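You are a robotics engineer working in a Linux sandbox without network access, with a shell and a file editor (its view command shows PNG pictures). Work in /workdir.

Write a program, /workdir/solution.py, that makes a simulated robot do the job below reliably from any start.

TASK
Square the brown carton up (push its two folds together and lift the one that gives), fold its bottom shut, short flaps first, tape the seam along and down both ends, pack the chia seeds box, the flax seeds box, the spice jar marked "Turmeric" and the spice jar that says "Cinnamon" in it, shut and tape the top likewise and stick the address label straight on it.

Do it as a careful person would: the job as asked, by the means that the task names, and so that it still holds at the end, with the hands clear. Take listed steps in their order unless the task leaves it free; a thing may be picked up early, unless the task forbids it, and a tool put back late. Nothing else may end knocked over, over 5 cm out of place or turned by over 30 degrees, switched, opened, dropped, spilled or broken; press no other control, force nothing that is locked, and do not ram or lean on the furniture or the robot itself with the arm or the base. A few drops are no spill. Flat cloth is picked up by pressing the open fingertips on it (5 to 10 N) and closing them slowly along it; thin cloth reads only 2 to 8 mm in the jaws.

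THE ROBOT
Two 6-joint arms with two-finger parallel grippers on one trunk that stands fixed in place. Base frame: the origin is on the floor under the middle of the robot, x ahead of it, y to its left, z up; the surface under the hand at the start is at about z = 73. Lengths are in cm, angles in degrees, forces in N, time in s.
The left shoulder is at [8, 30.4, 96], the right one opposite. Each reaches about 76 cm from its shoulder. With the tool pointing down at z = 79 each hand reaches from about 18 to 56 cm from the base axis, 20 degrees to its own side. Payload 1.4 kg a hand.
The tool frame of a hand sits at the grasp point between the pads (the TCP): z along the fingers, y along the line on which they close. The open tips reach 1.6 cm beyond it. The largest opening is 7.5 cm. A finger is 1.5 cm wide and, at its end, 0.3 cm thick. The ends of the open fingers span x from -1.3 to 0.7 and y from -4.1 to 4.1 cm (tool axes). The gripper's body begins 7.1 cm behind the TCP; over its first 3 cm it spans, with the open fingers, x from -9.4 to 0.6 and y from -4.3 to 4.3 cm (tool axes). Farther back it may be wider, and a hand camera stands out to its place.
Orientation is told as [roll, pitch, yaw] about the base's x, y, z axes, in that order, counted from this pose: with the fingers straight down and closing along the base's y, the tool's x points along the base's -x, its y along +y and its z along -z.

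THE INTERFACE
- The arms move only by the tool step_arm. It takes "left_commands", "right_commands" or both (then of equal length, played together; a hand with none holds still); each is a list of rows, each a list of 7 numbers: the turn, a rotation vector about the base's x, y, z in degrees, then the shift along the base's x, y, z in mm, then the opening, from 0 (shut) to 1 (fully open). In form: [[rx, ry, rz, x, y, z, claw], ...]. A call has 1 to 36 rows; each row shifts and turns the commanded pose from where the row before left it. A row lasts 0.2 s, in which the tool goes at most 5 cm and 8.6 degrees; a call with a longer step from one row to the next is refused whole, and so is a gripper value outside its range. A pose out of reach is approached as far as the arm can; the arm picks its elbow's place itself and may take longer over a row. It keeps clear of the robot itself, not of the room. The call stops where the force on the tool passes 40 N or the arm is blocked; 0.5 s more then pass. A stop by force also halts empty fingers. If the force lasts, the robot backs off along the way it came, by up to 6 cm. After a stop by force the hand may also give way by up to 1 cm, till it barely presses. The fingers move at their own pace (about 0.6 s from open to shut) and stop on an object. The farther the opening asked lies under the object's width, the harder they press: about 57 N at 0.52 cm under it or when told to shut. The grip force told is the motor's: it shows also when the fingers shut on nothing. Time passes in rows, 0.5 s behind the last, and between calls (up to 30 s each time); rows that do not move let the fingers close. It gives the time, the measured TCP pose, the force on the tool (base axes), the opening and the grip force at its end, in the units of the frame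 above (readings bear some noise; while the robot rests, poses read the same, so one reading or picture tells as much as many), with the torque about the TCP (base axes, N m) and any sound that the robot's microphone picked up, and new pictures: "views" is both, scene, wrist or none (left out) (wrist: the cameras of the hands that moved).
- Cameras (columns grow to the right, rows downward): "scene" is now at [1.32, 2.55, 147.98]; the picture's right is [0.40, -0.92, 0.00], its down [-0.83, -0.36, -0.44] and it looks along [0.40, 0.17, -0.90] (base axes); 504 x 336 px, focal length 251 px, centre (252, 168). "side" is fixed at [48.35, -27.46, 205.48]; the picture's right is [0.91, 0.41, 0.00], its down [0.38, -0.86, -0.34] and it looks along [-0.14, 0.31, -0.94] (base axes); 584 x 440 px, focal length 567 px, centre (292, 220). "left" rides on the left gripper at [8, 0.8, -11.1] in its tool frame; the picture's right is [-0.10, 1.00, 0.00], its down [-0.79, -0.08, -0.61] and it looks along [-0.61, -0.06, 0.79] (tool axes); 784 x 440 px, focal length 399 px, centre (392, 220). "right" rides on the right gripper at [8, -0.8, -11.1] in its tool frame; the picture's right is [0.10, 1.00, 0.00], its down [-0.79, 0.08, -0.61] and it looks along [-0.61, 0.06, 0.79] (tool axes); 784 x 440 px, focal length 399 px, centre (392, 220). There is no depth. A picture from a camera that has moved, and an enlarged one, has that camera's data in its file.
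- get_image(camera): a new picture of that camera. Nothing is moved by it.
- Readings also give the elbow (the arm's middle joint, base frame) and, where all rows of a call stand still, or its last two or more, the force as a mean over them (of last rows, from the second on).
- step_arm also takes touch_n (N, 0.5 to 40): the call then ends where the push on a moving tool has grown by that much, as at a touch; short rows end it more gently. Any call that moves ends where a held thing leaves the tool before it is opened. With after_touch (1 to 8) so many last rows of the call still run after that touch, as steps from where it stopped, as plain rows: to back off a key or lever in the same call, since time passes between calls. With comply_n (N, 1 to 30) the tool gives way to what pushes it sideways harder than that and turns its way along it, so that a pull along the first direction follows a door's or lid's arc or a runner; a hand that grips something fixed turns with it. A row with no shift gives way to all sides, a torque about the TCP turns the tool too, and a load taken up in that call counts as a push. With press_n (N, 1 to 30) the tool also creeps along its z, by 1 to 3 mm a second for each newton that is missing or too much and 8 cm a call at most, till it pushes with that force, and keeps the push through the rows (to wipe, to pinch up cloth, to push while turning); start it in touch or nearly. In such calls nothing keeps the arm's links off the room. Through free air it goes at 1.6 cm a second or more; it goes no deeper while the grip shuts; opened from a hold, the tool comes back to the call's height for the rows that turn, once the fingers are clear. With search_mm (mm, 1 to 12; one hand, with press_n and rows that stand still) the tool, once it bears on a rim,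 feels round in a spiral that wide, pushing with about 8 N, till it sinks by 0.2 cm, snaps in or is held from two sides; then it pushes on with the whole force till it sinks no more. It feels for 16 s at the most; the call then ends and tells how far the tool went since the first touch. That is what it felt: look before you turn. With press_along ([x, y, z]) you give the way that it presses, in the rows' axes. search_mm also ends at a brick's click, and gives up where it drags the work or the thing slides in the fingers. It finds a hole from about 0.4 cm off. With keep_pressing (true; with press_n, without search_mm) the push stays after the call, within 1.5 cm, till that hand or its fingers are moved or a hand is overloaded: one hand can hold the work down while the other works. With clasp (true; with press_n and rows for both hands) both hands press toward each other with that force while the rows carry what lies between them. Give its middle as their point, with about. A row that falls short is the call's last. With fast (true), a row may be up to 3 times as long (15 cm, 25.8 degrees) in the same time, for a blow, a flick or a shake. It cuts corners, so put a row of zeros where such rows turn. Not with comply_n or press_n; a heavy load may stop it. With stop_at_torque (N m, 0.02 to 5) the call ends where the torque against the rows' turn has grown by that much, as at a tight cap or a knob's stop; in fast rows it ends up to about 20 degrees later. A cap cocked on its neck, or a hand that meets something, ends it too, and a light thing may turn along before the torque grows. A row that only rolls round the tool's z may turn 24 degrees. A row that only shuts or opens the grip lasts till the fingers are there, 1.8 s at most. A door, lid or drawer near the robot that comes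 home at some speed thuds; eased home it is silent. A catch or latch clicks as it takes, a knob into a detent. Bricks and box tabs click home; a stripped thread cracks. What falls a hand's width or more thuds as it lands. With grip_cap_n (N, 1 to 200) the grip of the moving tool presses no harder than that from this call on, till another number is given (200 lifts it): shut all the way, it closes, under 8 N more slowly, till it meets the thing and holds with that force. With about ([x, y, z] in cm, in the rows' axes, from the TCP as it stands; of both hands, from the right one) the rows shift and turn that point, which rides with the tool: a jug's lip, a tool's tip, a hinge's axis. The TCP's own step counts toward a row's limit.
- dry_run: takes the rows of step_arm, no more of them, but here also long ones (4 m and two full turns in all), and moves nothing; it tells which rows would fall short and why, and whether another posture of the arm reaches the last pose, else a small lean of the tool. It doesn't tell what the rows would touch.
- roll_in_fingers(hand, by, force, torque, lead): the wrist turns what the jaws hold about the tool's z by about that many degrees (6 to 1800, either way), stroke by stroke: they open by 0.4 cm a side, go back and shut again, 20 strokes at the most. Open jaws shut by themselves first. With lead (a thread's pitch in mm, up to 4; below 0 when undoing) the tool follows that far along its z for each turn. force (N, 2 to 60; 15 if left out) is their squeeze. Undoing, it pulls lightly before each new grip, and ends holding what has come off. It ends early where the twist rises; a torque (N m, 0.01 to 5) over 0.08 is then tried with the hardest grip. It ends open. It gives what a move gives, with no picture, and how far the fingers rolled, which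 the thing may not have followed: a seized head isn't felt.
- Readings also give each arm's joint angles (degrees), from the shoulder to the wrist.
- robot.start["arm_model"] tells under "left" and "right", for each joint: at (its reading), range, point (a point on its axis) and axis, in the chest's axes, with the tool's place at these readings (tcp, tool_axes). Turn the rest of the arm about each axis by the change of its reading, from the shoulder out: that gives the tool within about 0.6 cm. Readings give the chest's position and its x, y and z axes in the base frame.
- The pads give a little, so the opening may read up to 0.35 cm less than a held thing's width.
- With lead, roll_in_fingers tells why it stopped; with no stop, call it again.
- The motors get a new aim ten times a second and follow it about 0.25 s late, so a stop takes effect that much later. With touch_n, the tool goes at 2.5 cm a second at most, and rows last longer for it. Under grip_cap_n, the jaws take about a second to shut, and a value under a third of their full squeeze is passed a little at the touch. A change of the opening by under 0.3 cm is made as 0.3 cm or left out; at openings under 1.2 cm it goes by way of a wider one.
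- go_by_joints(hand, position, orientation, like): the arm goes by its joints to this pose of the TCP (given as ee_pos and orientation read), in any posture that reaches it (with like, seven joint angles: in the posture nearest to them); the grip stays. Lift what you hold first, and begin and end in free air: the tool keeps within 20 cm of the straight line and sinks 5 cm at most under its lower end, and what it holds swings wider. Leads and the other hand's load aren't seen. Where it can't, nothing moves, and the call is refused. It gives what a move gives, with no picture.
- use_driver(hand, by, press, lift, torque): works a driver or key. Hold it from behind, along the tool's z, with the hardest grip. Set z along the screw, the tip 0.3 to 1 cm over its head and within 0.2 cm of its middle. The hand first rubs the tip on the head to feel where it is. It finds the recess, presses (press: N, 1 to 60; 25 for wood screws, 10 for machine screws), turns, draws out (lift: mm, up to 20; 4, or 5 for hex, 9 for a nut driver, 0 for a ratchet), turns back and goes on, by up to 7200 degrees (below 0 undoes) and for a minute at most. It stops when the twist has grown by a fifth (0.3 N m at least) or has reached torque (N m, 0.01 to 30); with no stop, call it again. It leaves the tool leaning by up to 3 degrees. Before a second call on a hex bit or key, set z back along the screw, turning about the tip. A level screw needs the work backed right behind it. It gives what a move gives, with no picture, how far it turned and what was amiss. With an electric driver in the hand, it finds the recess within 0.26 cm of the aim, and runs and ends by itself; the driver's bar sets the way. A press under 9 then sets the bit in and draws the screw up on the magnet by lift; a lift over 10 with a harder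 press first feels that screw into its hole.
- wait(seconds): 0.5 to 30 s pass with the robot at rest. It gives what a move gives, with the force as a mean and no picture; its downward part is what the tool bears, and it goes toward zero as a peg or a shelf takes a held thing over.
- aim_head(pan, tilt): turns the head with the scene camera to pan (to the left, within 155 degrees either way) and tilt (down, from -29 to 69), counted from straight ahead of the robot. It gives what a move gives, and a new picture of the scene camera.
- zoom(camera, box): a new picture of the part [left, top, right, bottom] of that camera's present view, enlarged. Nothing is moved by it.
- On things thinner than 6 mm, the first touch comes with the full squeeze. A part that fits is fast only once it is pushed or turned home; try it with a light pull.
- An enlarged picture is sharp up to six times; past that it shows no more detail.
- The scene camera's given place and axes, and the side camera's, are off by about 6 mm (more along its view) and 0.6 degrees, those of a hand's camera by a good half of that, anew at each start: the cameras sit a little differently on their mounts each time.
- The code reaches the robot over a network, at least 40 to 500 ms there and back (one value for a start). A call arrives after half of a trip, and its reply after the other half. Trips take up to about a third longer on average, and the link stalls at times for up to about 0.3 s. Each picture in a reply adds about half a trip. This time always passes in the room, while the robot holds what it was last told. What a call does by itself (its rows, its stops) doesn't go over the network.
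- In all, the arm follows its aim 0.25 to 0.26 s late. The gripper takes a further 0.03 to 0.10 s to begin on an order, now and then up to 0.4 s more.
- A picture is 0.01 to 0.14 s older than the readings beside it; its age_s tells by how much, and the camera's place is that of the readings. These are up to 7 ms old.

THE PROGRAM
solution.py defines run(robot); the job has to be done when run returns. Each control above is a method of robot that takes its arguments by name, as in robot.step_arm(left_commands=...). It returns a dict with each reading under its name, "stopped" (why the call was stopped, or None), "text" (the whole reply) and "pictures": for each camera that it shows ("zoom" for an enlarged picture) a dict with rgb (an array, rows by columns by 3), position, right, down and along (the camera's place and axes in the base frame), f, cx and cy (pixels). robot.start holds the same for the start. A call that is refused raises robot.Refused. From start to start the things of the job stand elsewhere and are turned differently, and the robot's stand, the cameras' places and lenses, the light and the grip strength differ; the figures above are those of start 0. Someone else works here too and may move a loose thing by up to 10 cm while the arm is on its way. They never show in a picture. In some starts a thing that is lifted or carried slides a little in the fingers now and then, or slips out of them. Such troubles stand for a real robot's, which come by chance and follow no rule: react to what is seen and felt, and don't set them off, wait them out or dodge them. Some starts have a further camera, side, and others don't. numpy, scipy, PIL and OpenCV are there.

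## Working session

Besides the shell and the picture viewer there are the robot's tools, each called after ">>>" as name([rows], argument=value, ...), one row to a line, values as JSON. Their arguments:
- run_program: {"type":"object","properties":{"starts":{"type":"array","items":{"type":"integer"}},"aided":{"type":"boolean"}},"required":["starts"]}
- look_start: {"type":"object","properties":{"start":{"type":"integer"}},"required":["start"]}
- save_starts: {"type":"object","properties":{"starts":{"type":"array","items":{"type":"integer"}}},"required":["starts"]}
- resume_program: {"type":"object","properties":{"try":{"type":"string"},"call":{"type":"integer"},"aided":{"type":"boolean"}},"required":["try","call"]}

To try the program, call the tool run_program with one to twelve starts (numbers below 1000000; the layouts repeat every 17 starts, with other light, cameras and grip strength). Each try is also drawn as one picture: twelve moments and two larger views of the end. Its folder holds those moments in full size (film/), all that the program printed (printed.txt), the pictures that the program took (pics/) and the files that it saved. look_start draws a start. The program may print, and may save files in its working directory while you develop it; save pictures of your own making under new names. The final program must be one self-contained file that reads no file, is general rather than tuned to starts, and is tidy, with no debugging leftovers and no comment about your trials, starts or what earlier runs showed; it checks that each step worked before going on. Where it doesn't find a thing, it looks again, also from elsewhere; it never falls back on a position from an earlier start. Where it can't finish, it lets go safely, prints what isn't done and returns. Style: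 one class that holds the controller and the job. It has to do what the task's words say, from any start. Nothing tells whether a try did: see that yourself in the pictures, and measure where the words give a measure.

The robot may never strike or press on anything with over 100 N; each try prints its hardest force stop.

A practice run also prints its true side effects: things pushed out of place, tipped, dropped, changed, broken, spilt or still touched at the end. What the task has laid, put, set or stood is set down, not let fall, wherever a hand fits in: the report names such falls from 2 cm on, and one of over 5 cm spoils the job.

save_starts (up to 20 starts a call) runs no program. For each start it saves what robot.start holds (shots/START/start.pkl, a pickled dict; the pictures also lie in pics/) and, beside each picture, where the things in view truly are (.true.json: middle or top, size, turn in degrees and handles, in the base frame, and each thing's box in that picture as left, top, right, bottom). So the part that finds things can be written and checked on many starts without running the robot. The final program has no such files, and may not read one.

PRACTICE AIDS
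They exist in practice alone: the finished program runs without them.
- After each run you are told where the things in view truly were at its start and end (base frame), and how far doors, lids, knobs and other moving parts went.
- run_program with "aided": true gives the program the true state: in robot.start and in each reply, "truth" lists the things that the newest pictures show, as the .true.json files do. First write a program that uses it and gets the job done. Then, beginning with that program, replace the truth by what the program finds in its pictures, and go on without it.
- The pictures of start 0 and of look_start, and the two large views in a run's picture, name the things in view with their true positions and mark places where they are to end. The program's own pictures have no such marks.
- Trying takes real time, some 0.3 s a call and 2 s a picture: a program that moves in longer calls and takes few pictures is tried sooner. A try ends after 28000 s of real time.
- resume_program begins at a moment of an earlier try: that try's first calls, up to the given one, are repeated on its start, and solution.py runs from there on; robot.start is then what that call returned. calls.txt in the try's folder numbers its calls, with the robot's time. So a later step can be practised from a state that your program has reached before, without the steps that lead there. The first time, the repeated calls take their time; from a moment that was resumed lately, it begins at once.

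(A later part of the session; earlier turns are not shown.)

```bash
cd /workdir && grep -n "place_carton\|face_carton\|PACKING_PLACE\|FOLDING_PLACE" src/*.py; grep -n "def pack" -A42 src/k_pack.py; grep -A3 "05tapebott" runs/100_start172/log.txt runs/098_start161/log.txt | cut -c1-200;  grep -B3 "06tipover" runs/100_start172/log.txt runs/098_start161/log.txt | cut -c1-200
```

```text
src/b_models.py:247:FOLDING_PLACE, TAPING_PLACE, PACKING_PLACE = (40, -16, -85), (47.5, -18, -47), (34.5, -11, -100)
src/h_carry.py:150:    def place_carton(self, x, y, yaw):
src/h_carry.py:158:                self.face_carton(yaw)
src/h_carry.py:167:    def face_carton(self, yaw):
src/i_fold.py:104:                self.place_carton(*self.free_place(*FOLDING_PLACE))
src/i_fold.py:105:            self.face_carton(-90)
src/i_fold.py:120:            self.place_carton(*self.free_place(*TAPING_PLACE))
src/m_job.py:22:            self.face_carton(-70)
src/m_job.py:23:            self.place_carton(*self.free_place(*TAPING_PLACE[:2], np.clip(yaw_of(self.carton['frame']), -95, -47)))
src/m_job.py:91:                ('stand the carton bottom up', lambda: self.set_upright(FOLDING_PLACE)), *closing('bottom'),
src/m_job.py:92:                ('tip the carton over', self.lay_over), ('stand the carton upright', lambda: self.set_upright(PACKING_PLACE)),
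39:    def packing_plans(self, name):
40-        """Ways to stand one of the goods in its place in the carton. Over the flaps it may be tilted for more reach.
41-
42-        On a second try the last jar swings in from the end wall, which clears its place should the other have fallen.
43-        """
44-        jar, swings = name in JARS, [0, 10, 13] if self.whim and name == JARS[-1] else [0]
45-        heading, inset, tilt, swing = grid([-90, -80, -102, -115] if jar else [-90], [0, .25], [0, 15, 28, 40], swings)
46-        along, across = PLACES[name]
47-        places = carton_top(self.carton) @ standing(along - np.sign(along) * inset, across, heading, -HEIGHT)
48-        lifts, shares = np.array([HEIGHT + FLAP + 1.2, 13, 9, 5, 2.5, 0]), np.array([1, .85, .65, .45, .28, .12])
49-        swung = turn(self.carton['frame'][:3, 1], np.outer(swing, [0, .5, 1, 1, 1, 0]), 14 * Z) @ pose(places[:, None, :3, :3])
50-        obstacles = self.obstacles(['table', name] + [('lower', wall) for wall in range(4)])
51-        plans = []
52-        for hand, side in SIDE.items():
53-            axis = np.cross(unit((places[0, :3, 3] - (6, 30 * side, 0)) * (1, 1, 0)), Z)
54-            lowered = shift(np.outer(lifts, Z) + places[:, None, :3, 3]) @ turn(axis, np.outer(tilt, shares), 6.5 * Z) @ swung
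55-            plans += [self.goods_plan(hand, name, goods_grip(self.sizes[name], lean, offset), lowered, obstacles,
56-                                      tilt / 500 + inset / 2 - swing / 12 + abs(lean - 15) / 200 + offset**2 / 10)
57-                      for lean, offset in zip(*grid(np.arange(0, 41, 5), [0] if jar else [1.1, 1.5, 2]))]
58-        return plans
59-
60-    def free_spots(self, name, hand):
61-        """Free spots near one of the goods that are handy for a hand: x, y, the heading from its shoulder, and a cost."""
62-        x, y = grid(np.arange(self.table_edge + 4, 60, 1.), np.arange(-25, 45, 1.))
63-        points = np.column_stack([x, y, 0 * x + TABLE + 5])
64-        tray, half = self.solids['trays'][0]
65-        off_rim = abs(box_distance(points, (tray, half + 99 * Z)))
66-        room = np.min([box_distance(points, solid) for solid in self.obstacles(['table', 'trays', 'robot', name])], 0)
67-        offsets = points - (6, 30 * SIDE[hand], 0)
68-        radius, heading = np.hypot(*offsets.T[:2]), np.degrees(np.arctan2(offsets[:, 1], offsets[:, 0]))
69-        in_carton = np.linalg.norm(points - self.carton['frame'][:3, 3], axis=1) < 15
70-        cost = np.maximum(radius - 38, 30 - radius) + 9 * (np.maximum(6 - room, 0) + np.maximum(4 - off_rim, 0) + 9 * in_carton)
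71-        best = np.argsort(cost + np.hypot(x - self.things[name][0], y - self.things[name][1]) / 3)[:36:3]
72-        return np.column_stack([x, y, heading, cost / 50])[best]
73-
74-    def standing_plans(self, name, spots, twists, grips):
75-        """Ways to stand one of the goods on one of some spots, turned by one of some twists, with one of some grips."""
76-        index, twist = grid(range(len(spots)), twists)
77-        x, y, heading, cost = spots[index].T
78-        frames = standing(x, y, heading + twist, self.floor_at(x, y)) @ np.linalg.inv(own_foot(self.sizes[name]))
79-        lowered, obstacles = shift(np.outer([8, 2.5, 0], Z)) @ frames[:, None], self.obstacles(['table', 'trays', name])
80-        return [self.goods_plan(hand, name, goods_grip(self.sizes[name], lean, 0, side), lowered, obstacles,
81-                                cost + abs(lean - 15) / 200) for hand in SIDE for lean, side in grips]
--
96:    def pack(self, name):
97-        """Takes one of the goods and stands it in the carton, by way of a handier spot if need be."""
98-        if fallen(self.sizes[name]):
99-            self.stand_goods_up(name)
100-        for attempt in range(2):
101-            plans = self.packing_plans(name)
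102-            direct = attempt or max(plan['rating'] for plan in plans) > .15
103-            if not direct:
104-                spots = self.free_spots(name, max(plans, key=lambda plan: plan['lowering'])['hand'])
105-                twists = np.arange(0, 360, 15) if name in JARS else [0, 180, 15, 195, -15, 165]
106-                plans = self.standing_plans(name, spots, twists, [(lean, 1) for lean in range(-45, 46, 15)])
107-            plan = self.best_plan('pack the ' + name, plans)
108-            self.note(name, direct, plan['hand'], plan['rating'], plan['grip'][:3, 2], plan['lowered'][-1, :3, 3])
109-            self.carry_goods(name, plan['hand'], plan['grip'], plan['take'], plan['lowered'])
110-            if direct:
111-                self.packed[name], self.solids[name] = np.linalg.inv(self.carton['frame']) @ plan['lowered'][-1], []
112-                self.check_packed(name, plan['hand'])
113-                self.settle_packet(name, plan)
114-                return
115-
116-    def check_packed(self, name, hand):
117-        """Takes the hand away and measures the carton and, if the head can see it, the thing just put in."""
118-        self.park(hand)
119-        self.check_carton(skew=0, flaps=3)
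120-        if name not in JARS:
121-            place = self.carton['frame'] @ self.packed[name]
122-            picture = dict(self.look(corners(slab(place, self.sizes[name]))), solids=carton_solids(self.carton))
123-            guesses = [(*apply(place, offset * X)[:2], yaw_of(place)) for offset in np.arange(-.8, 3, .8)]
124-            values, quality = fit_best([picture], lambda v: packet_model(v, place[2, 3], self.sizes[name]), guesses,
125-                                       (.5, .5, 4), blurs=(.35, .18, .08))
126-            self.note('packed', apply(np.linalg.inv(self.carton['frame']), np.r_[values[:2], 0])[:2], values[2] - yaw_of(place), quality)
127-            if quality > .2:
128-                self.packed[name] = np.linalg.inv(self.carton['frame']) @ standing(*values, place[2, 3])
129-
130-    def settle_packet(self, name, plan):
131-        """Slides a packet towards the far wall if it has come down so near that the jar in front of it would not fit."""
132-        hand, planned = plan['hand'], plan['lowered']
133-        for _ in range(2):
134-            short = PLACES[name][1] - self.packed[name][1, 3]
135-            if short < .4:
136-                return
137-            ahead = short * self.carton['frame'][:3, 1]
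138-            moved_by = (self.carton['frame'] @ self.packed[name] - planned[-1])[:3, 3] * (1, 1, 0)
runs/100_start172/log.txt:[277] 05tapebott t=746 real=853 cpu=55
runs/100_start172/log.txt-   confirm carton 0.29 728
runs/100_start172/log.txt-   overlap 0.9050535
runs/100_start172/log.txt-  m q=0.51 at [ 48.7 -13.4  79.8] yaw -96.3 skew 90 up [-0.  0. -0.  0.] [287]  
--
runs/098_start161/log.txt:[295] 05tapebott t=822 real=931 cpu=107
runs/098_start161/log.txt-   confirm carton 0.28 641
runs/098_start161/log.txt-   overlap 0.74297553
runs/098_start161/log.txt-  m q=0.16 at [ 49.5 -19.5  79.8] yaw -90.2 skew 90 up [0. 0. 0. 0.] [306]  C=[40.3, -19.5, 86.5] yaw -89.0 tilt 180 backB=90 frontB=90 leftB=90 rightW=90
runs/100_start172/log.txt-   overlap 0.9050535
runs/100_start172/log.txt-  m q=0.51 at [ 48.7 -13.4  79.8] yaw -96.3 skew 90 up [-0.  0. -0.  0.] [287]  
runs/100_start172/log.txt-  SEARCH q=1.41 at [ 44.9 -13.9  79.8] yaw -49.6 skew 90 up [-0.  0.  0. -0.] [293]  
runs/100_start172/log.txt:[293] 06tipover t=790 real=897 cpu=62
--
runs/098_start161/log.txt-   overlap 0.74297553
runs/098_start161/log.txt-  m q=0.16 at [ 49.5 -19.5  79.8] yaw -90.2 skew 90 up [0. 0. 0. 0.] [306]  C=[40.3, -19.5, 86.5] yaw -89.0 tilt 180 backB=90 frontB=90 leftB=90 rightW=90
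runs/098_start161/log.txt-  SEARCH q=1.38 at [ 39.8 -19.2  79.8] yaw -89.3 skew 90 up [-0.  0.  0. -0.] [314]  C=[40.3, -19.5, 86.5] yaw -89.0 tilt 180 rightW=90
runs/098_start161/log.txt:[314] 06tipover t=884 real=982 cpu=116
```

```bash
cd /workdir && cat > /tmp/t.py <<'E'
from tools.data import *
import collections
R=collections.defaultdict(list)
for run in sorted(glob.glob('runs/119_start*'))+sorted(glob.glob('runs/108_start*')):
    run=run[5:]
    try:
      for b,p,info in samples(run):
        if info['stage']<5 : 
            if np.random.rand()>.15: continue
        P=b.for_carton(p); im=cv2.GaussianBlur(tones(P['rgb']),(0,0),1)
        tape=(b.paleness(im)<-.6)&(P['likeness']>0)
        ins=silhouette(P,carton_solids(b.carton))
        sh=tape[ins].sum()/(abs(P['likeness'][ins]).sum()+50)
        c=b.carton; kind='lying' if lying(c) else 'open' if c['upper'].max()<30 else 'shut' if c['upper'].min()>78 else 'part'
        R[info['stage'],kind].append((round(float(sh),3),run[-3:]))
    except Exception as e: print(run,e)
for k in sorted(R):
    v=sorted(R[k]); print(k,len(v),v[:3],v[len(v)//2][0],v[-3:])
E
time ./py /tmp/t.py
```

```text
(1, 'lying') 1 [(0.0, '182')] 0.0 [(0.0, '182')]
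(2, 'open') 1 [(0.0, '179')] 0.0 [(0.0, '179')]
(3, 'part') 3 [(0.0, '190'), (0.0, '190'), (0.0, '194')] 0.0 [(0.0, '190'), (0.0, '190'), (0.0, '194')]
(4, 'part') 3 [(0.0, '179'), (0.0, '190'), (0.0, '195')] 0.0 [(0.0, '179'), (0.0, '190'), (0.0, '195')]
(5, 'part') 1 [(0.0, '177')] 0.0 [(0.0, '177')]
(6, 'lying') 1 [(0.19, '195')] 0.19 [(0.19, '195')]
(6, 'shut') 8 [(0.0, '189'), (0.0, '189'), (0.0, '189')] 0.0 [(0.0, '189'), (0.0, '189'), (0.0, '189')]
(7, 'lying') 4 [(0.084, '195'), (0.084, '195'), (0.085, '195')] 0.085 [(0.084, '195'), (0.085, '195'), (0.085, '195')]
(10, 'open') 2 [(0.0, '187'), (0.0, '188')] 0.0 [(0.0, '187'), (0.0, '188')]
(13, 'part') 1 [(0.0, '179')] 0.0 [(0.0, '179')]
(15, 'shut') 4 [(0.304, '186'), (0.305, '186'), (0.305, '186')] 0.305 [(0.305, '186'), (0.305, '186'), (0.306, '186')]/workdir/S.py:49: RuntimeWarning: invalid value encountered in cast
  im*=min(1.6,235/np.percentile(im,99.5)); p=dict(T[0],rgb=im.clip(0,255).astype(np.uint8),cx=cx,cy=cy)

real	0m8.077s
user	0m7.835s
sys	0m0.207s
```

```bash
cd /workdir && sed -i "s/n=int(m\[7\]); k=n-2; N=\[\]/n=int(m[7]); k=n-2 if calls[n-1]!='zoom' else n-1; N=[]/" tools/data.py && time ./py /tmp/t.py 2>&1 | grep -v Warn; sed -n 96,131p src/i_fold.py
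```

```text
  im*=min(1.6,235/np.percentile(im,99.5)); p=dict(T[0],rgb=im.clip(0,255).astype(np.uint8),cx=cx,cy=cy)
(1, 'lying') 7 [(0.0, '178'), (0.0, '179'), (0.0, '182')] 0.0 [(0.0, '186'), (0.0, '187'), (0.0, '192')]
(2, 'open') 4 [(0.0, '177'), (0.0, '194'), (0.0, '195')] 0.0 [(0.0, '194'), (0.0, '195'), (0.0, '200')]
(3, 'open') 6 [(0.0, '187'), (0.0, '188'), (0.0, '189')] 0.0 [(0.0, '196'), (0.0, '198'), (0.0, '199')]
(3, 'part') 2 [(0.0, '187'), (0.0, '200')] 0.0 [(0.0, '187'), (0.0, '200')]
(4, 'part') 12 [(0.0, '177'), (0.0, '181'), (0.0, '181')] 0.0 [(0.0, '195'), (0.0, '198'), (0.0, '200')]
(5, 'part') 1 [(0.0, '177')] 0.0 [(0.0, '177')]
(5, 'shut') 23 [(0.222, '195'), (0.234, '187'), (0.235, '177')] 0.241 [(0.254, '191'), (0.258, '194'), (0.26, '179')]
(6, 'lying') 24 [(0.0, '177'), (0.0, '178'), (0.0, '180')] 0.0 [(0.003, '179'), (0.159, '195'), (0.18, '195')]
(6, 'shut') 33 [(0.0, '189'), (0.0, '189'), (0.0, '189')] 0.0 [(0.0, '189'), (0.0, '189'), (0.0, '189')]
(7, 'lying') 5 [(0.084, '195'), (0.084, '195'), (0.084, '195')] 0.084 [(0.084, '195'), (0.084, '195'), (0.189, '195')]
(7, 'open') 21 [(0.0, '177'), (0.0, '178'), (0.0, '179')] 0.0 [(0.0, '198'), (0.0, '199'), (0.0, '200')]
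(8, 'open') 24 [(0.0, '177'), (0.0, '178'), (0.0, '179')] 0.0 [(0.0, '198'), (0.0, '199'), (0.0, '200')]
(9, 'open') 22 [(0.0, '177'), (0.0, '178'), (0.0, '179')] 0.0 [(0.0, '198'), (0.0, '199'), (0.0, '200')]
(10, 'open') 23 [(0.0, '180'), (0.0, '183'), (0.0, '185')] 0.003 [(0.008, '184'), (0.01, '187'), (0.012, '198')]
(11, 'open') 21 [(0.0, '180'), (0.0, '183'), (0.0, '185')] 0.003 [(0.008, '184'), (0.01, '187'), (0.012, '198')]
(12, 'part') 21 [(0.0, '180'), (0.0, '183'), (0.0, '185')] 0.002 [(0.005, '187'), (0.007, '184'), (0.007, '198')]
(13, 'part') 65 [(0.021, '190'), (0.03, '177'), (0.03, '184')] 0.052 [(0.062, '198'), (0.062, '200'), (0.068, '198')]
(14, 'shut') 21 [(0.289, '180'), (0.292, '177'), (0.292, '187')] 0.302 [(0.31, '181'), (0.31, '191'), (0.322, '179')]
(15, 'shut') 4 [(0.304, '186'), (0.305, '186'), (0.305, '186')] 0.305 [(0.305, '186'), (0.305, '186'), (0.305, '186')]
        self.carton, = self.with_flaps([42], wall)

    def shut_short_flaps(self):
        """Folds both short flaps until they stay bent in far enough for the long ones to go over them."""
        for _ in range(8):
            if self.carton['upper'][[RIGHT, LEFT]].min() > 48:
                return
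            if abs(wrap(yaw_of(self.carton['frame']) + 87, 180)) > 22:
                self.place_carton(*self.free_place(*FOLDING_PLACE))
            self.face_carton(-90)
            upright = [wall for wall in (RIGHT, LEFT) if self.carton['upper'][wall] < 16]
            leaning = [wall for wall in (NEAR, FAR) if self.carton['upper'][wall] > (1.5 if self.whim else 3.7)]
            if upright and leaning:
                self.spread_long_flap(leaning[0])
            elif upright and self.carton['lower'].min() < 80:
                self.tuck_short_flap(upright[0])
            else:
                self.fold_short_flaps(102)
            self.check_carton(flaps=(4, 12, 4, 12))
        raise Trouble('the short flaps do not stay in')

    def shut_long_flaps(self):
        """Turns the carton for taping and folds the long flaps over the short ones."""
        for _ in range(7):
            self.place_carton(*self.free_place(*TAPING_PLACE))
            near, right, far, left = self.carton['upper']
            if min(near, far) > 28 and near + far > 68:
                return
            if min(right, left) < 72 and max(near, far) < 20:
                way_out = self.hold_short_flaps()
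                self.fold_long_flap(FAR)
                self.move('right', *way_out)
            else:
                self.fold_long_flap(NEAR if near < far else FAR)
            self.check_carton(flaps=(5, 6, 5, 6))
        raise Trouble('the long flaps do not stay in')
real	0m26.628s
user	0m25.894s
sys	0m0.453s
```

```bash
cd /workdir && for r in runs/*_start*; do [ -f $r/log.txt ] || continue; s=${r##*start}; n=$(grep -ci "slip\|left the\|dropped" $r/log.txt); [ $n -gt 0 ] && echo "$((s%17)) $r $n $(grep -i -m1 'slip\|left the\|dropped' $r/log.txt | cut -c1-90)"; done | sort -n | awk '{print}' | tail -50
```

```text
0 runs/087_start85 2 [371] STOP ["left joints allow a turn about the tool's z of: [160.0, -90.0]", 'stopped in 
0 runs/108_start187 2 [406] STOP ["left joints allow a turn about the tool's z of: [120.0, -130.0]", 'stopped in
1 runs/108_start188 2 [369] STOP ["left joints allow a turn about the tool's z of: [120.0, -120.0]", 'stopped in
2 runs/079_start36 2 [267] STOP ["right joints allow a turn about the tool's z of: [0.0, -240.0]", 'stopped in 
4 runs/079_start38 2 [323] STOP ["left joints allow a turn about the tool's z of: [60.0, -180.0]", 'stopped in 
4 runs/098_start157 2 [420] STOP ["right joints allow a turn about the tool's z of: [140.0, -100.0]", 'heard: th
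6 runs/070_start23 2 [525] STOP ["right joints allow a turn about the tool's z of: [190.0, -50.0]", 'stopped in
7 runs/083_start75 4 [320] STOP ["right joints allow a turn about the tool's z of: [160.0, -80.0]", 'stopped in
7 runs/108_start177 2 [223] STOP ["right joints allow a turn about the tool's z of: [180.0, -60.0]", 'stopped in
11 runs/079_start45 2 [393] STOP ["left joints allow a turn about the tool's z of: [130.0, -110.0]", 'stopped in
12 runs/083_start80 4 [176] STOP ["left joints allow a turn about the tool's z of: [130.0, -110.0]", 'stopped in
13 runs/079_start47 4 [426] STOP ["left joints allow a turn about the tool's z of: [110.0, -120.0]", 'stopped in
13 runs/083_start81 2 [128] STOP ["left joints allow a turn about the tool's z of: [120.0, -120.0]", 'stopped in
13 runs/093_start98 2 [459] STOP ["left joints allow a turn about the tool's z of: [100.0, -140.0]", 'stopped in
13 runs/095_start98 2 [381] STOP ["left joints allow a turn about the tool's z of: [120.0, -110.0]", 'stopped in
16 runs/068_start16 2 [287] STOP ["left joints allow a turn about the tool's z of: [100.0, -140.0]", 'stopped in
```

```bash
cd /workdir && cat > /tmp/t2.py <<'E'
from S import *
class Stop(Exception): pass
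for run in sorted(glob.glob('runs/119_start*')+glob.glob('runs/108_start*')+glob.glob('runs/100_start*')+glob.glob('runs/098_start161'),key=lambda r:int(r.split('start')[1])%17):
    f=glob.glob(run+'/st_*05tapebott.pkl')
    if not f: continue
    s=int(run.split('start')[1])
    if s%17 not in (1,2,3,7,8,9): continue
    b=bot(run[5:],int(f[0].split('st_')[-1][:4])); out=[]
    b.permitted=lambda ways: True
    oc=b.choose
    def choose(what,hand,C,obs,cost,**o):
        w=oc(what,hand,C,obs,cost,**o); k=np.argmin(abs(C-w).sum((1,2,3)))
        G=grid([30, 42, 54, 66], [15, 35, 55, 75], np.arange(0, 360, 30), [0, .4], [90, 75, 60, 45])
        out.append([g[k] for g in G]); return w
    b.choose=choose
    def tr(*a,**k): raise Stop
    b.travel=tr
    b.face_carton(-70)
    try: b.tumble_carton(49.5, b.free_place(46, -16, -90)[1])
    except Stop: pass
    except Exception as e: out.append(repr(e))
    print(s%17,run,b.carton['frame'][:3,3].round(1),round(float(yaw_of(b.carton['frame']))),np.array(out).tolist())
E
time ./py /tmp/t2.py 2>&1 | grep -v Warn
```

```text
1 runs/108_start188 [ 47.  -18.6  84.3] -47 [[42.0, 55.0, 330.0, 0.0, 60.0], [42.0, 55.0, 90.0, 0.4, 60.0]]
1 runs/100_start171 [ 47.  -18.7  84.3] -46 [[42.0, 55.0, 330.0, 0.0, 60.0], [42.0, 55.0, 90.0, 0.4, 60.0]]
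2 runs/119_start189 [ 46.9 -19.   84.3] -48 [[42.0, 55.0, 300.0, 0.4, 60.0], [42.0, 55.0, 120.0, 0.4, 60.0]]
2 runs/100_start172 [ 46.9 -18.3  84.3] -49 [[42.0, 55.0, 300.0, 0.4, 60.0], [42.0, 55.0, 120.0, 0.4, 60.0]]
3 runs/119_start190 [ 47.5 -18.3  84.3] -48 [[42.0, 55.0, 0.0, 0.0, 60.0], [42.0, 75.0, 30.0, 0.4, 60.0]]
3 runs/100_start173 [ 47.1 -18.7  84.3] -48 [[42.0, 55.0, 0.0, 0.0, 60.0], [42.0, 75.0, 30.0, 0.4, 60.0]]
7 runs/119_start194 [ 47.7 -18.4  84.3] -47 [[42.0, 55.0, 330.0, 0.0, 60.0], [42.0, 55.0, 90.0, 0.4, 60.0]]
7 runs/108_start177 [ 46.9 -18.9  84.3] -49 [[42.0, 55.0, 330.0, 0.0, 60.0], [42.0, 55.0, 90.0, 0.4, 60.0]]
8 runs/119_start195 [ 47.3 -21.4  84.3] -48 [[54.0, 35.0, 150.0, 0.0, 60.0], [42.0, 55.0, 120.0, 0.4, 60.0]]
8 runs/108_start178 [ 46.9 -21.3  84.3] -49 [[54.0, 35.0, 150.0, 0.0, 60.0], [42.0, 55.0, 120.0, 0.4, 60.0]]
8 runs/098_start161 [ 47.6 -21.1  84.3] -48 [[54.0, 35.0, 150.0, 0.0, 60.0], [42.0, 55.0, 120.0, 0.4, 60.0]]
9 runs/119_start196 [ 48.2 -18.1  84.3] -47 [[42.0, 55.0, 330.0, 0.0, 60.0], [42.0, 75.0, 90.0, 0.4, 75.0]]
9 runs/108_start179 [ 47.1 -18.5  84.3] -48 [[42.0, 55.0, 330.0, 0.0, 60.0], [42.0, 55.0, 120.0, 0.4, 45.0]]
real	0m8.687s
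user	0m8.633s
sys	0m0.212s
```

```bash
cd /workdir && cat > dev/tum.py <<'E'
class T(Dev):
    def follow(s, ways, **o):
        if len(ways) == 2 and len(ways['left']) > 8 and isinstance(ways['left'][0], tuple):
            for k in range(len(ways['left'])):
                r = super().follow({h: w[k:k + 1] for h, w in ways.items()}, step=1, hold=0)
                s.call('get_image', camera='scene')
                c = s.true('brown carton')[0]; W = {h: (s.true(f'brown carton {h} wall') or [{'centre': [0, 0, 0]}])[0]['centre'] for h in SIDE}
                print(k, c['centre'], c['yaw'], c['tilt'], *[f"| {h} tip {s.fingertip(h).round(1)} aim-tip {(apply(ways[h][k][0], TIP * Z) - s.fingertip(h)).round(1)} wall {W[h]} F {r[h + '_contact_force']}" for h in SIDE])
                if k in (0, 2, 4, 6, 8): s.pics.append({'rgb': s.photo(s.carton['frame'][None, :3, 3], 3)['rgb']})
            return r
        return super().follow(ways, **o)
def run(robot):
    b = T(robot); b.reading = robot.start; b.pics = []; b.verbose = True
    b.face_carton(-70)
    b.tumble_carton(49.5, b.free_place(46, -16, -90)[1])
    full(b, 'end'); keep('shots', b.pics)
E
./build dev/tum.py runs/119_start195/st_0276* && ls -la solution.py
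```

```text
-rw-r--r-- 1 agent agent 175573 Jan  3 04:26 solution.py
```

>>> resume_program(try="119_start195", call=276, aided=true)

```text
start 195: the program ran to its end; ended at 839 s after 35 calls; force stops 0; side effects: none; picture: runs/122_start195/film.png
truly, at the start (base frame, cm): brown carton middle [35.7, -22.0, 73.2], turned -91.0 degrees; chia seeds box middle [35.7, 9.2, 77.2], turned -81.0 degrees; brown carton inside top [31.5, -22.0, 79.8], turned -91.0 degrees; flax seeds box middle [36.6, -1.5, 77.2], turned -90.0 degrees; spice jar middle [27.2, 8.2, 77.0], turned -75.0 degrees; spice jar middle [28.2, -2.2, 77.0], turned -93.0 degrees; address label middle [46.2, 4.9, 81.0], turned -85.0 degrees; lid middle [27.2, 8.2, 79.9], turned -75.0 degrees; lid middle [28.2, -2.2, 79.9], turned -93.0 degrees; brown carton left wall middle [35.7, -19.5, 73.8], turned to 2.0 degrees (shut 90.0, open 0.0); brown carton left bottom flap middle [28.0, -19.4, 73.8], turned to 0.0 degrees (shut 90.0, open 0.0); brown carton front bottom flap middle [27.5, -21.9, 73.2], turned to 0.0 degrees (shut 90.0, open 0.0); parcel parts tray middle [40.1, 4.4, 73.4], turned -85.0 degrees; brown carton left top flap middle [43.4, -19.6, 73.8], turned to 0.0 degrees (shut 90.0, open 0.0); brown carton back wall middle [35.5, -35.0, 74.0], turned to 178.0 degrees (shut 90.0, open 0.0); brown carton back bottom flap middle [27.4, -34.9, 74.0], turned to 0.0 degrees (shut 90.0, open 0.0)
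truly, at the end (base frame, cm): brown carton middle [41.2, -19.6, 84.4], turned -89.0 degrees; chia seeds box middle [35.7, 9.2, 77.2], turned -81.0 degrees; brown carton inside top [47.8, -19.4, 88.6], turned -89.0 degrees; flax seeds box middle [36.6, -1.5, 77.2], turned -90.0 degrees; spice jar middle [27.2, 8.2, 77.0], turned -75.0 degrees; spice jar middle [28.2, -2.2, 77.0], turned -93.0 degrees; address label middle [46.2, 4.9, 81.0], turned -85.0 degrees; brown carton right wall middle [48.1, -28.6, 84.4], turned to 89.7 degrees (shut 90.0, open 0.0); brown carton left wall middle [47.7, -10.3, 84.4], turned to 89.7 degrees (shut 90.0, open 0.0); brown carton right bottom flap middle [48.0, -25.3, 88.8], turned to 89.9 degrees (shut 90.0, open 0.0); brown carton left bottom flap middle [47.7, -13.6, 88.8], turned to 89.9 degrees (shut 90.0, open 0.0); brown carton left top flap middle [47.7, -10.3, 76.7], turned to -0.0 degrees (shut 90.0, open 0.0); brown carton right top flap middle [48.0, -28.6, 76.7], turned to 0.0 degrees (shut 90.0, open 0.0); brown carton back bottom flap middle [51.2, -19.4, 89.2], turned to 90.3 degrees (shut 90.0, open 0.0); label feeder middle [50.0, 5.2, 77.2], turned -85.0 degrees; brown carton front bottom flap middle [44.5, -19.5, 89.2], turned to 90.3 degrees (shut 90.0, open 0.0)
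truly, parts that move: brown carton left wall turns from 90 (shut) to 0 (open) degrees: 2 at the start, 2 to 135 on the way, 89.7 at the end; brown carton left bottom flap turns from 90 (shut) to 0 (open) degrees: 0 at the start, 0 to 109.9 on the way, 89.9 at the end; brown carton front bottom flap turns from 90 (shut) to 0 (open) degrees: 0 at the start, -0.6 to 90.4 on the way, 90.3 at the end; brown carton left top flap turns from 90 (shut) to 0 (open) degrees: 0 at the start, 0 to 0 on the way, -0 at the end; brown carton back wall turns from 90 (shut) to 0 (open) degrees: 178 at the start, 45 to 178 on the way, 90.3 at the end; brown carton back bottom flap turns from 90 (shut) to 0 (open) degrees: 0 at the start, -13.7 to 90.4 on the way, 90.3 at the end; brown carton front top flap turns from 90 (shut) to 0 (open) degrees: 0 at the start, 0 to 3.7 on the way, 0.6 at the end; brown carton back top flap turns from 90 (shut) to 0 (open) degrees: 0 at the start, 0 to 1.7 on the way, 0.4 at the end
5  84.2] aim-tip [0.2 0.3 0.1] wall [53.3, -28.5, 84.6] F [4.2, -3.5, -0.2]
1 [42.0, -26.5, 84.6] -46.0 90 | left tip [ 39.  -16.   84.8] aim-tip [0.  0.  0.3] wall [40.4, -15.2, 84.4] F [-3.7, 5.3, -0.5] | right tip [ 51.7 -30.4  84.4] aim-tip [0.3 0.2 0.7] wall [53.2, -28.4, 84.8] F [4.6, -4.2, -0.5]
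2 [40.0, -19.4, 84.4] -87.0 90 | left tip [44.3 -9.6 84.6] aim-tip [0.5 0.2 0.5] wall [46.2, -9.9, 84.4] F [-0.4, 5.7, -1.8] | right tip [ 44.5 -28.6  85.2] aim-tip [ 0.3  0.  -0.1] wall [47.1, -28.3, 84.5] F [1.5, -6.6, -1.5]
3 [39.8, -19.5, 84.4] -87.0 90 | left tip [44.5 -9.6 86.7] aim-tip [0.3 0.2 0.3] wall [46.1, -10.0, 84.4] F [-0.5, 6.3, -1.2] | right tip [ 44.4 -28.7  87.1] aim-tip [ 0.4  0.1 -0.1] wall [46.9, -28.4, 84.4] F [-0.7, -4.5, -0.7]
4 [39.7, -19.4, 85.8] -87.0 96 | left tip [44.5 -9.5 87.4] aim-tip [0.4 0.1 0.7] wall [45.9, -9.9, 85.1] F [-1.4, 5.2, -1.7] | right tip [ 44.7 -28.6  88.5] aim-tip [ 0.2  0.  -0.4] wall [46.9, -28.3, 85.1] F [1.5, -7.4, 0.7]
5 [39.9, -19.5, 87.1] -87.0 102 | left tip [44.8 -9.6 88.7] aim-tip [ 0.3  0.2 -0. ] wall [46.0, -10.0, 85.8] F [-2.3, 6.2, -1.1] | right tip [ 44.9 -28.7  89.1] aim-tip [ 0.2  0.1 -0.4] wall [46.8, -28.3, 85.6] F [-0.6, -5.6, -0.3]
6 [40.2, -19.4, 87.3] -88.0 103 | left tip [45.2 -9.6 88.6] aim-tip [ 0.2  0.2 -0.1] wall [46.4, -10.0, 85.8] F [-3.6, 7.8, -1.2] | right tip [ 45.2 -28.7  88.9] aim-tip [ 0.2  0.1 -0.4] wall [47.0, -28.4, 85.7] F [-1.4, -5.3, 0.3]
7 [40.9, -19.4, 84.4] -89.0 90 | left tip [45.7 -9.6 87.6] aim-tip [ 0.1  0.2 -0.2] wall [47.3, -10.1, 84.4] F [-4.0, 8.0, -0.7] | right tip [ 45.6 -28.8  87.8] aim-tip [ 0.1  0.2 -0.4] wall [47.8, -28.5, 84.4] F [1.2, -5.7, 0.0]
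8 [41.0, -19.4, 84.4] -89.0 90 | left tip [47.  -9.6 86.1] aim-tip [ 0.   0.2 -0.4] wall [47.6, -10.1, 84.5] F [-4.7, 8.2, -0.9] | right tip [ 46.7 -28.7  86.1] aim-tip [ 0.3  0.1 -0.4] wall [47.9, -28.5, 84.4] F [-1.3, -4.5, 0.2]
9 [41.1, -19.5, 84.4] -89.0 90 | left tip [48.2 -9.7 84.4] aim-tip [ 0.   0.3 -0.5] wall [47.5, -10.2, 84.4] F [-2.2, 5.4, 0.2] | right tip [ 48.  -28.8  84.3] aim-tip [ 0.2  0.2 -0.4] wall [48.0, -28.6, 84.4] F [-2.5, -5.2, 1.0]
10 [41.2, -19.6, 84.4] -89.0 90 | left tip [49.5 -9.7 82.4] aim-tip [ 0.   0.3 -0.4] wall [47.6, -10.3, 84.4] F [-5.3, 8.5, 1.7] | right tip [ 49.2 -28.8  82.4] aim-tip [ 0.3  0.2 -0.4] wall [48.0, -28.6, 84.4] F [-2.2, -4.6, 1.9]
end C=[41.2, -19.6, 84.4] yaw -89.0 backB=90.3 frontB=90.3 leftB=89.9 leftT=-0.0 leftW=89.7 rightB=89.9 rightT=0.0 rightW=89.7
```

```bash
cd /workdir && head -c 1500 runs/122_start195/printed.txt; cat > /tmp/v2.py <<'E'
from S import *
P=fetch(sys.argv[1]+'/shots.pkl')
sheet([label(p['rgb'],2*i) for i,p in enumerate(P)],3,1)
E
./py /tmp/v2.py runs/122_start195
```

```text
  take hold of the carton ok 66/1536  why left #906 0.74: margin 15@4 q=[  44.   34.  125.  -39.   69. -112.] jump 59 room 0.9@12 (solid 0.9 ball 49/63 at [58.  4. 83.] box [50.  6. 77.] [5.9 6.  3.8]) z=[-0.25 -0.81 -0.53] x=[ 0.61  0.29 -0.73]
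  take hold of the carton ok 25/1536  why right #614 0.73: margin 7@14 q=[-22.  56.  65.  82.  54.  92.] jump 79 room 0.9@2 (solid 0.9 ball 15/63 at [ 50. -34.  85.] box [ 54. -28.  84.] [6.5 0.2 4.4]) z=[ 0.26  0.87 -0.43] x=[-0.45  0.5   0.74]
   confirm carton 0.26 650
   overlap 0.9141382
0 [42.1, -26.5, 84.5] -46.0 90 | left tip [ 39.  -16.1  84.7] aim-tip [ 0.   0.1 -0.4] wall [40.5, -15.3, 84.4] F [-4.7, 5.8, 1.0] | right tip [ 51.7 -30.5  84.2] aim-tip [0.2 0.3 0.1] wall [53.3, -28.5, 84.6] F [4.2, -3.5, -0.2]
1 [42.0, -26.5, 84.6] -46.0 90 | left tip [ 39.  -16.   84.8] aim-tip [0.  0.  0.3] wall [40.4, -15.2, 84.4] F [-3.7, 5.3, -0.5] | right tip [ 51.7 -30.4  84.4] aim-tip [0.3 0.2 0.7] wall [53.2, -28.4, 84.8] F [4.6, -4.2, -0.5]
2 [40.0, -19.4, 84.4] -87.0 90 | left tip [44.3 -9.6 84.6] aim-tip [0.5 0.2 0.5] wall [46.2, -9.9, 84.4] F [-0.4, 5.7, -1.8] | right tip [ 44.5 -28.6  85.2] aim-tip [ 0.3  0.  -0.1] wall [47.1, -28.3, 84.5] F [1.5, -6.6, -1.5]
3 [39.8, -19.5, 84.4] -87.0 90 | left tip [44.5 -9.6 86.7] aim-tip [0.3 0.2 0.3] wall [46.1, -10.0, 84.4] F [-0.5, 6.3, -1.2] | right tip [ 44.4 -28.7  87.1] aim-tip [ 0.4  0.1 -0.1] wall [46.9, -28.4, 84.4] F [-0.7, -4.5, -0.7]
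4 [39.7, -19.4, 85.8] -87.0 96 | left tip [44.
```

View /workdir/view/a.png

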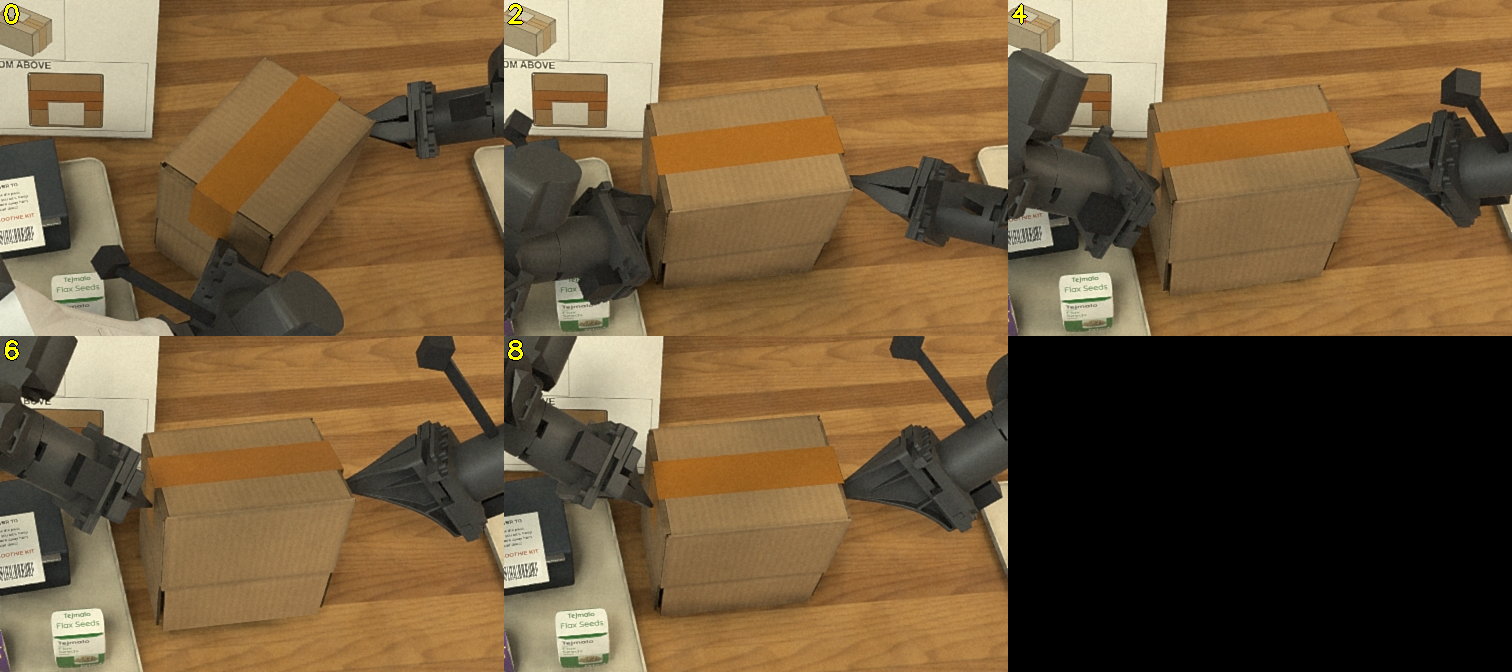

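```bash
cd /workdir && cat > dev/tum_t.py <<'E'
_pushing = pushing
def pushing(frame, force, **o): return _pushing(frame, force * FORCE / 6, **o)
class T(Dev):
    def choose(s, what, hand, C, obs, cost, **o):
        if what != 'take hold of the carton': return super().choose(what, hand, C, obs, cost, **o)
        G = grid([30, 42, 54, 66], [15, 35, 55, 75], np.arange(0, 360, 30), [0, .4], [90, 75, 60, 45])
        w = super().choose(what, hand, C, obs, cost + 9 * ~np.isin(G[2], ROLLS.get(hand, G[2])), **o)
        k = np.argmin(abs(C - w).sum((1, 2, 3))); print(hand, [g[k] for g in G]); return w
    def follow(s, ways, **o):
        if len(ways) == 2 and len(ways['left']) > 8 and isinstance(ways['left'][0], tuple):
            for a, z in ((0, 2), (2, 3), (3, 4), (4, 6), (6, 8), (8, 11)):
                r = super().follow({h: w[a:z] for h, w in ways.items()}, step=1, hold=0)
                s.call('get_image', camera='scene')
                c = s.true('brown carton')[0]; W = {h: (s.true(f'brown carton {h} wall') or [{'centre': [0, 0, 0]}])[0]['centre'] for h in SIDE}
                print(z - 1, c['yaw'], c['tilt'], *[f"| {h} tip-wall {(s.fingertip(h) - W[h]).round(1)} z {W[h][2]}" for h in SIDE])
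            return r
        return super().follow(ways, **o)
def run(robot):
    b = T(robot); b.reading = robot.start
    b.face_carton(-70)
    b.tumble_carton(49.5, b.free_place(46, -16, -90)[1])
    full(b, 'end')
E
cat > tum <<'E'
#!/bin/bash
(echo "FORCE, ROLLS = $2, $3"; cat dev/tum_t.py) > dev/_tum.py; ./build dev/_tum.py $1
E
chmod +x tum; ./tum "$(ls runs/119_start195/st_0276*)" 9 "{}"; ls -la solution.py
sed -i 's/    if s%17 not in (1,2,3,7,8,9): continue//' /tmp/t2.py; ./py /tmp/t2.py 2>&1 | awk '{k=$1} {$2=substr($2,14); print}' | cut -c1-130 | awk '!seen[$1 $(NF-9) $(NF-8) $(NF-7) $(NF-4) $(NF-3) $(NF-2)]++'
```

```text
-rw-r--r-- 1 agent agent 175901 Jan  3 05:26 solution.py
0 t187 [ 47.7 -17.2 84.3] -47 [[42.0, 75.0, 0.0, 0.0, 60.0], [42.0, 55.0, 90.0, 0.4, 60.0]]
1 t188 [ 47. -18.6 84.3] -47 [[42.0, 55.0, 330.0, 0.0, 60.0], [42.0, 55.0, 90.0, 0.4, 60.0]]
2 t189 [ 46.9 -19. 84.3] -48 [[42.0, 55.0, 300.0, 0.4, 60.0], [42.0, 55.0, 120.0, 0.4, 60.0]]
3 t190 [ 47.5 -18.3 84.3] -48 [[42.0, 55.0, 0.0, 0.0, 60.0], [42.0, 75.0, 30.0, 0.4, 60.0]]
4 t191 [ 47.9 -18.3 84.3] -48 [[42.0, 55.0, 330.0, 0.0, 60.0], [42.0, 55.0, 90.0, 0.4, 45.0]]
4 t174 [ 47. -18.6 84.3] -48 [[42.0, 55.0, 0.0, 0.0, 60.0], [42.0, 55.0, 90.0, 0.4, 45.0]]
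5 t192 [ 47.7 -18.4 84.3] -48 [[42.0, 55.0, 330.0, 0.0, 60.0], [42.0, 55.0, 90.0, 0.4, 60.0]]
6 t193 [ 47. -18.6 84.3] -48 [[42.0, 55.0, 0.0, 0.0, 60.0], [42.0, 55.0, 120.0, 0.4, 60.0]]
7 t194 [ 47.7 -18.4 84.3] -47 [[42.0, 55.0, 330.0, 0.0, 60.0], [42.0, 55.0, 90.0, 0.4, 60.0]]
8 t195 [ 47.3 -21.4 84.3] -48 [[54.0, 35.0, 150.0, 0.0, 60.0], [42.0, 55.0, 120.0, 0.4, 60.0]]
9 t196 [ 48.2 -18.1 84.3] -47 [[42.0, 55.0, 330.0, 0.0, 60.0], [42.0, 75.0, 90.0, 0.4, 75.0]]
9 t179 [ 47.1 -18.5 84.3] -48 [[42.0, 55.0, 330.0, 0.0, 60.0], [42.0, 55.0, 120.0, 0.4, 45.0]]
10 t197 [ 48. -18.3 84.3] -48 [[42.0, 55.0, 330.0, 0.0, 60.0], [42.0, 55.0, 120.0, 0.4, 60.0]]
11 t198 [ 48. -18.4 84.3] -47 [[42.0, 55.0, 0.0, 0.0, 60.0], [42.0, 55.0, 90.0, 0.4, 60.0]]
11 t181 [ 49.2 -17.7 84.3] -43 [[42.0, 55.0, 330.0, 0.0, 60.0], [30.0, 55.0, 90.0, 0.4, 60.0]]
12 t199 [ 48.1 -18.1 84.3] -48 [[42.0, 55.0, 0.0, 0.0, 60.0], [42.0, 55.0, 120.0, 0.4, 60.0]]
12 t165 [ 47.8 -18.4 84.3] -48 [[42.0, 55.0, 330.0, 0.0, 60.0], [42.0, 55.0, 120.0, 0.4, 60.0]]
13 t200 [ 48.6 -18.6 84.3] -45 [[42.0, 55.0, 0.0, 0.0, 60.0], [30.0, 55.0, 90.0, 0.4, 60.0]]
13 t183 [ 48.2 -17.7 84.3] -47 [[42.0, 55.0, 0.0, 0.0, 60.0], [42.0, 55.0, 90.0, 0.4, 60.0]]
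14 t184 [ 47.1 -19.5 84.3] -49 [[42.0, 55.0, 330.0, 0.0, 60.0], [30.0, 75.0, 90.0, 0.4, 75.0]]
15 t185 [ 47.6 -18.6 84.3] -48 [[42.0, 55.0, 0.0, 0.0, 60.0], [42.0, 55.0, 90.0, 0.4, 45.0]]
16 t186 [ 47.5 -18.3 84.3] -49 [[42.0, 55.0, 330.0, 0.0, 60.0], [42.0, 55.0, 120.0, 0.4, 60.0]]
```

>>> resume_program(try="119_start195", call=276, aided=true)

```text
start 195: the program ran to its end; ended at 833 s after 20 calls; force stops 0; side effects: none; picture: runs/123_start195/film.png
truly, at the start (base frame, cm): brown carton middle [35.7, -22.0, 73.2], turned -91.0 degrees; chia seeds box middle [35.7, 9.2, 77.2], turned -81.0 degrees; brown carton inside top [31.5, -22.0, 79.8], turned -91.0 degrees; flax seeds box middle [36.6, -1.5, 77.2], turned -90.0 degrees; spice jar middle [27.2, 8.2, 77.0], turned -75.0 degrees; spice jar middle [28.2, -2.2, 77.0], turned -93.0 degrees; address label middle [46.2, 4.9, 81.0], turned -85.0 degrees; lid middle [27.2, 8.2, 79.9], turned -75.0 degrees; lid middle [28.2, -2.2, 79.9], turned -93.0 degrees; brown carton left wall middle [35.7, -19.5, 73.8], turned to 2.0 degrees (shut 90.0, open 0.0); brown carton left bottom flap middle [28.0, -19.4, 73.8], turned to 0.0 degrees (shut 90.0, open 0.0); brown carton front bottom flap middle [27.5, -21.9, 73.2], turned to 0.0 degrees (shut 90.0, open 0.0); parcel parts tray middle [40.1, 4.4, 73.4], turned -85.0 degrees; brown carton left top flap middle [43.4, -19.6, 73.8], turned to 0.0 degrees (shut 90.0, open 0.0); brown carton back wall middle [35.5, -35.0, 74.0], turned to 178.0 degrees (shut 90.0, open 0.0); brown carton back bottom flap middle [27.4, -34.9, 74.0], turned to 0.0 degrees (shut 90.0, open 0.0)
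truly, at the end (base frame, cm): brown carton middle [49.6, -19.4, 86.5], turned -88.0 degrees; chia seeds box middle [35.7, 9.2, 77.2], turned -81.0 degrees; flax seeds box middle [36.6, -1.5, 77.2], turned -90.0 degrees; spice jar middle [27.2, 8.2, 77.0], turned -75.0 degrees; spice jar middle [28.2, -2.2, 77.0], turned -93.0 degrees; address label middle [46.2, 4.9, 81.0], turned -85.0 degrees; brown carton left wall middle [49.2, -10.3, 79.8], turned to 89.7 degrees (shut 90.0, open 0.0); brown carton right wall middle [50.0, -28.7, 79.8], turned to 89.7 degrees (shut 90.0, open 0.0); brown carton right top flap middle [42.3, -29.0, 79.9], turned to -0.0 degrees (shut 90.0, open 0.0); brown carton left bottom flap middle [53.8, -13.4, 79.9], turned to 89.9 degrees (shut 90.0, open 0.0); brown carton left top flap middle [41.5, -10.6, 79.8], turned to 0.0 degrees (shut 90.0, open 0.0); brown carton right bottom flap middle [54.3, -25.1, 79.9], turned to 89.9 degrees (shut 90.0, open 0.0); label feeder middle [50.0, 5.2, 77.2], turned -85.0 degrees; brown carton front bottom flap middle [54.4, -19.2, 83.2], turned to 90.3 degrees (shut 90.0, open 0.0); brown carton front top flap middle [41.5, -19.8, 86.5], turned to 0.1 degrees (shut 90.0, open 0.0); brown carton back bottom flap middle [54.4, -19.3, 76.5], turned to 90.3 degrees (shut 90.0, open 0.0)
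truly, parts that move: brown carton left wall turns from 90 (shut) to 0 (open) degrees: 2 at the start, 2 to 89.7 on the way, 89.7 at the end; brown carton left bottom flap turns from 90 (shut) to 0 (open) degrees: 0 at the start, 0 to 90 on the way, 89.9 at the end; brown carton front bottom flap turns from 90 (shut) to 0 (open) degrees: 0 at the start, 0 to 90.3 on the way, 90.3 at the end; brown carton left top flap turns from 90 (shut) to 0 (open) degrees: 0 at the start, 0 to 0 on the way, 0 at the end; brown carton back wall turns from 90 (shut) to 0 (open) degrees: 178 at the start, 90.3 to 178 on the way, 90.3 at the end; brown carton back bottom flap turns from 90 (shut) to 0 (open) degrees: 0 at the start, 0 to 90.3 on the way, 90.3 at the end; brown carton front top flap turns from 90 (shut) to 0 (open) degrees: 1.2 at the start, 0.1 to 1.2 on the way, 0.1 at the end; brown carton right bottom flap turns from 90 (shut) to 0 (open) degrees: 90 at the start, 89.9 to 90 on the way, 89.9 at the end
left [np.int64(54), np.int64(35), np.int64(150), np.float64(0.0), np.int64(60)]
right [np.int64(42), np.int64(55), np.int64(120), np.float64(0.4), np.int64(60)]
   confirm carton 0.26 650
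   overlap 0.93072534
1 -46.0 90 | left tip-wall [-1.3 -0.8  0.4] z 84.4 | right tip-wall [-1.5 -1.9 -0.3] z 84.9
2 -84.0 90 | left tip-wall [-1.7  0.2 -0.2] z 84.3 | right tip-wall [-2.8 -0.3 -0.4] z 86.0
3 -84.0 102 | left tip-wall [-1.8  0.2  0.2] z 85.5 | right tip-wall [-2.8 -0.4  0.1] z 87.3
5 -86.0 156 | left tip-wall [-0.9  0.3  1.9] z 86.7 | right tip-wall [-1.6 -0.2  2.2] z 87.0
7 -88.0 173 | left tip-wall [-0.4  0.3  2.1] z 85.5 | right tip-wall [-0.9 -0.2  2.6] z 85.2
10 -88.0 179 | left tip-wall [0.  0.4 2.1] z 80.3 | right tip-wall [-0.7 -0.1  2.8] z 79.8
end C=[49.6, -19.4, 86.5] yaw -88.0 backB=90.3 frontB=90.3 frontT=0.1 leftB=89.9 leftT=0.0 leftW=89.7 rightB=89.9 rightT=-0.0 rightW=89.7
```

```bash
cd /workdir && ./tum "$(ls runs/119_start189/st_0279*)" 9 "{}"; ls -la solution.py
```

```text
-rw-r--r-- 1 agent agent 175905 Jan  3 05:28 solution.py
```

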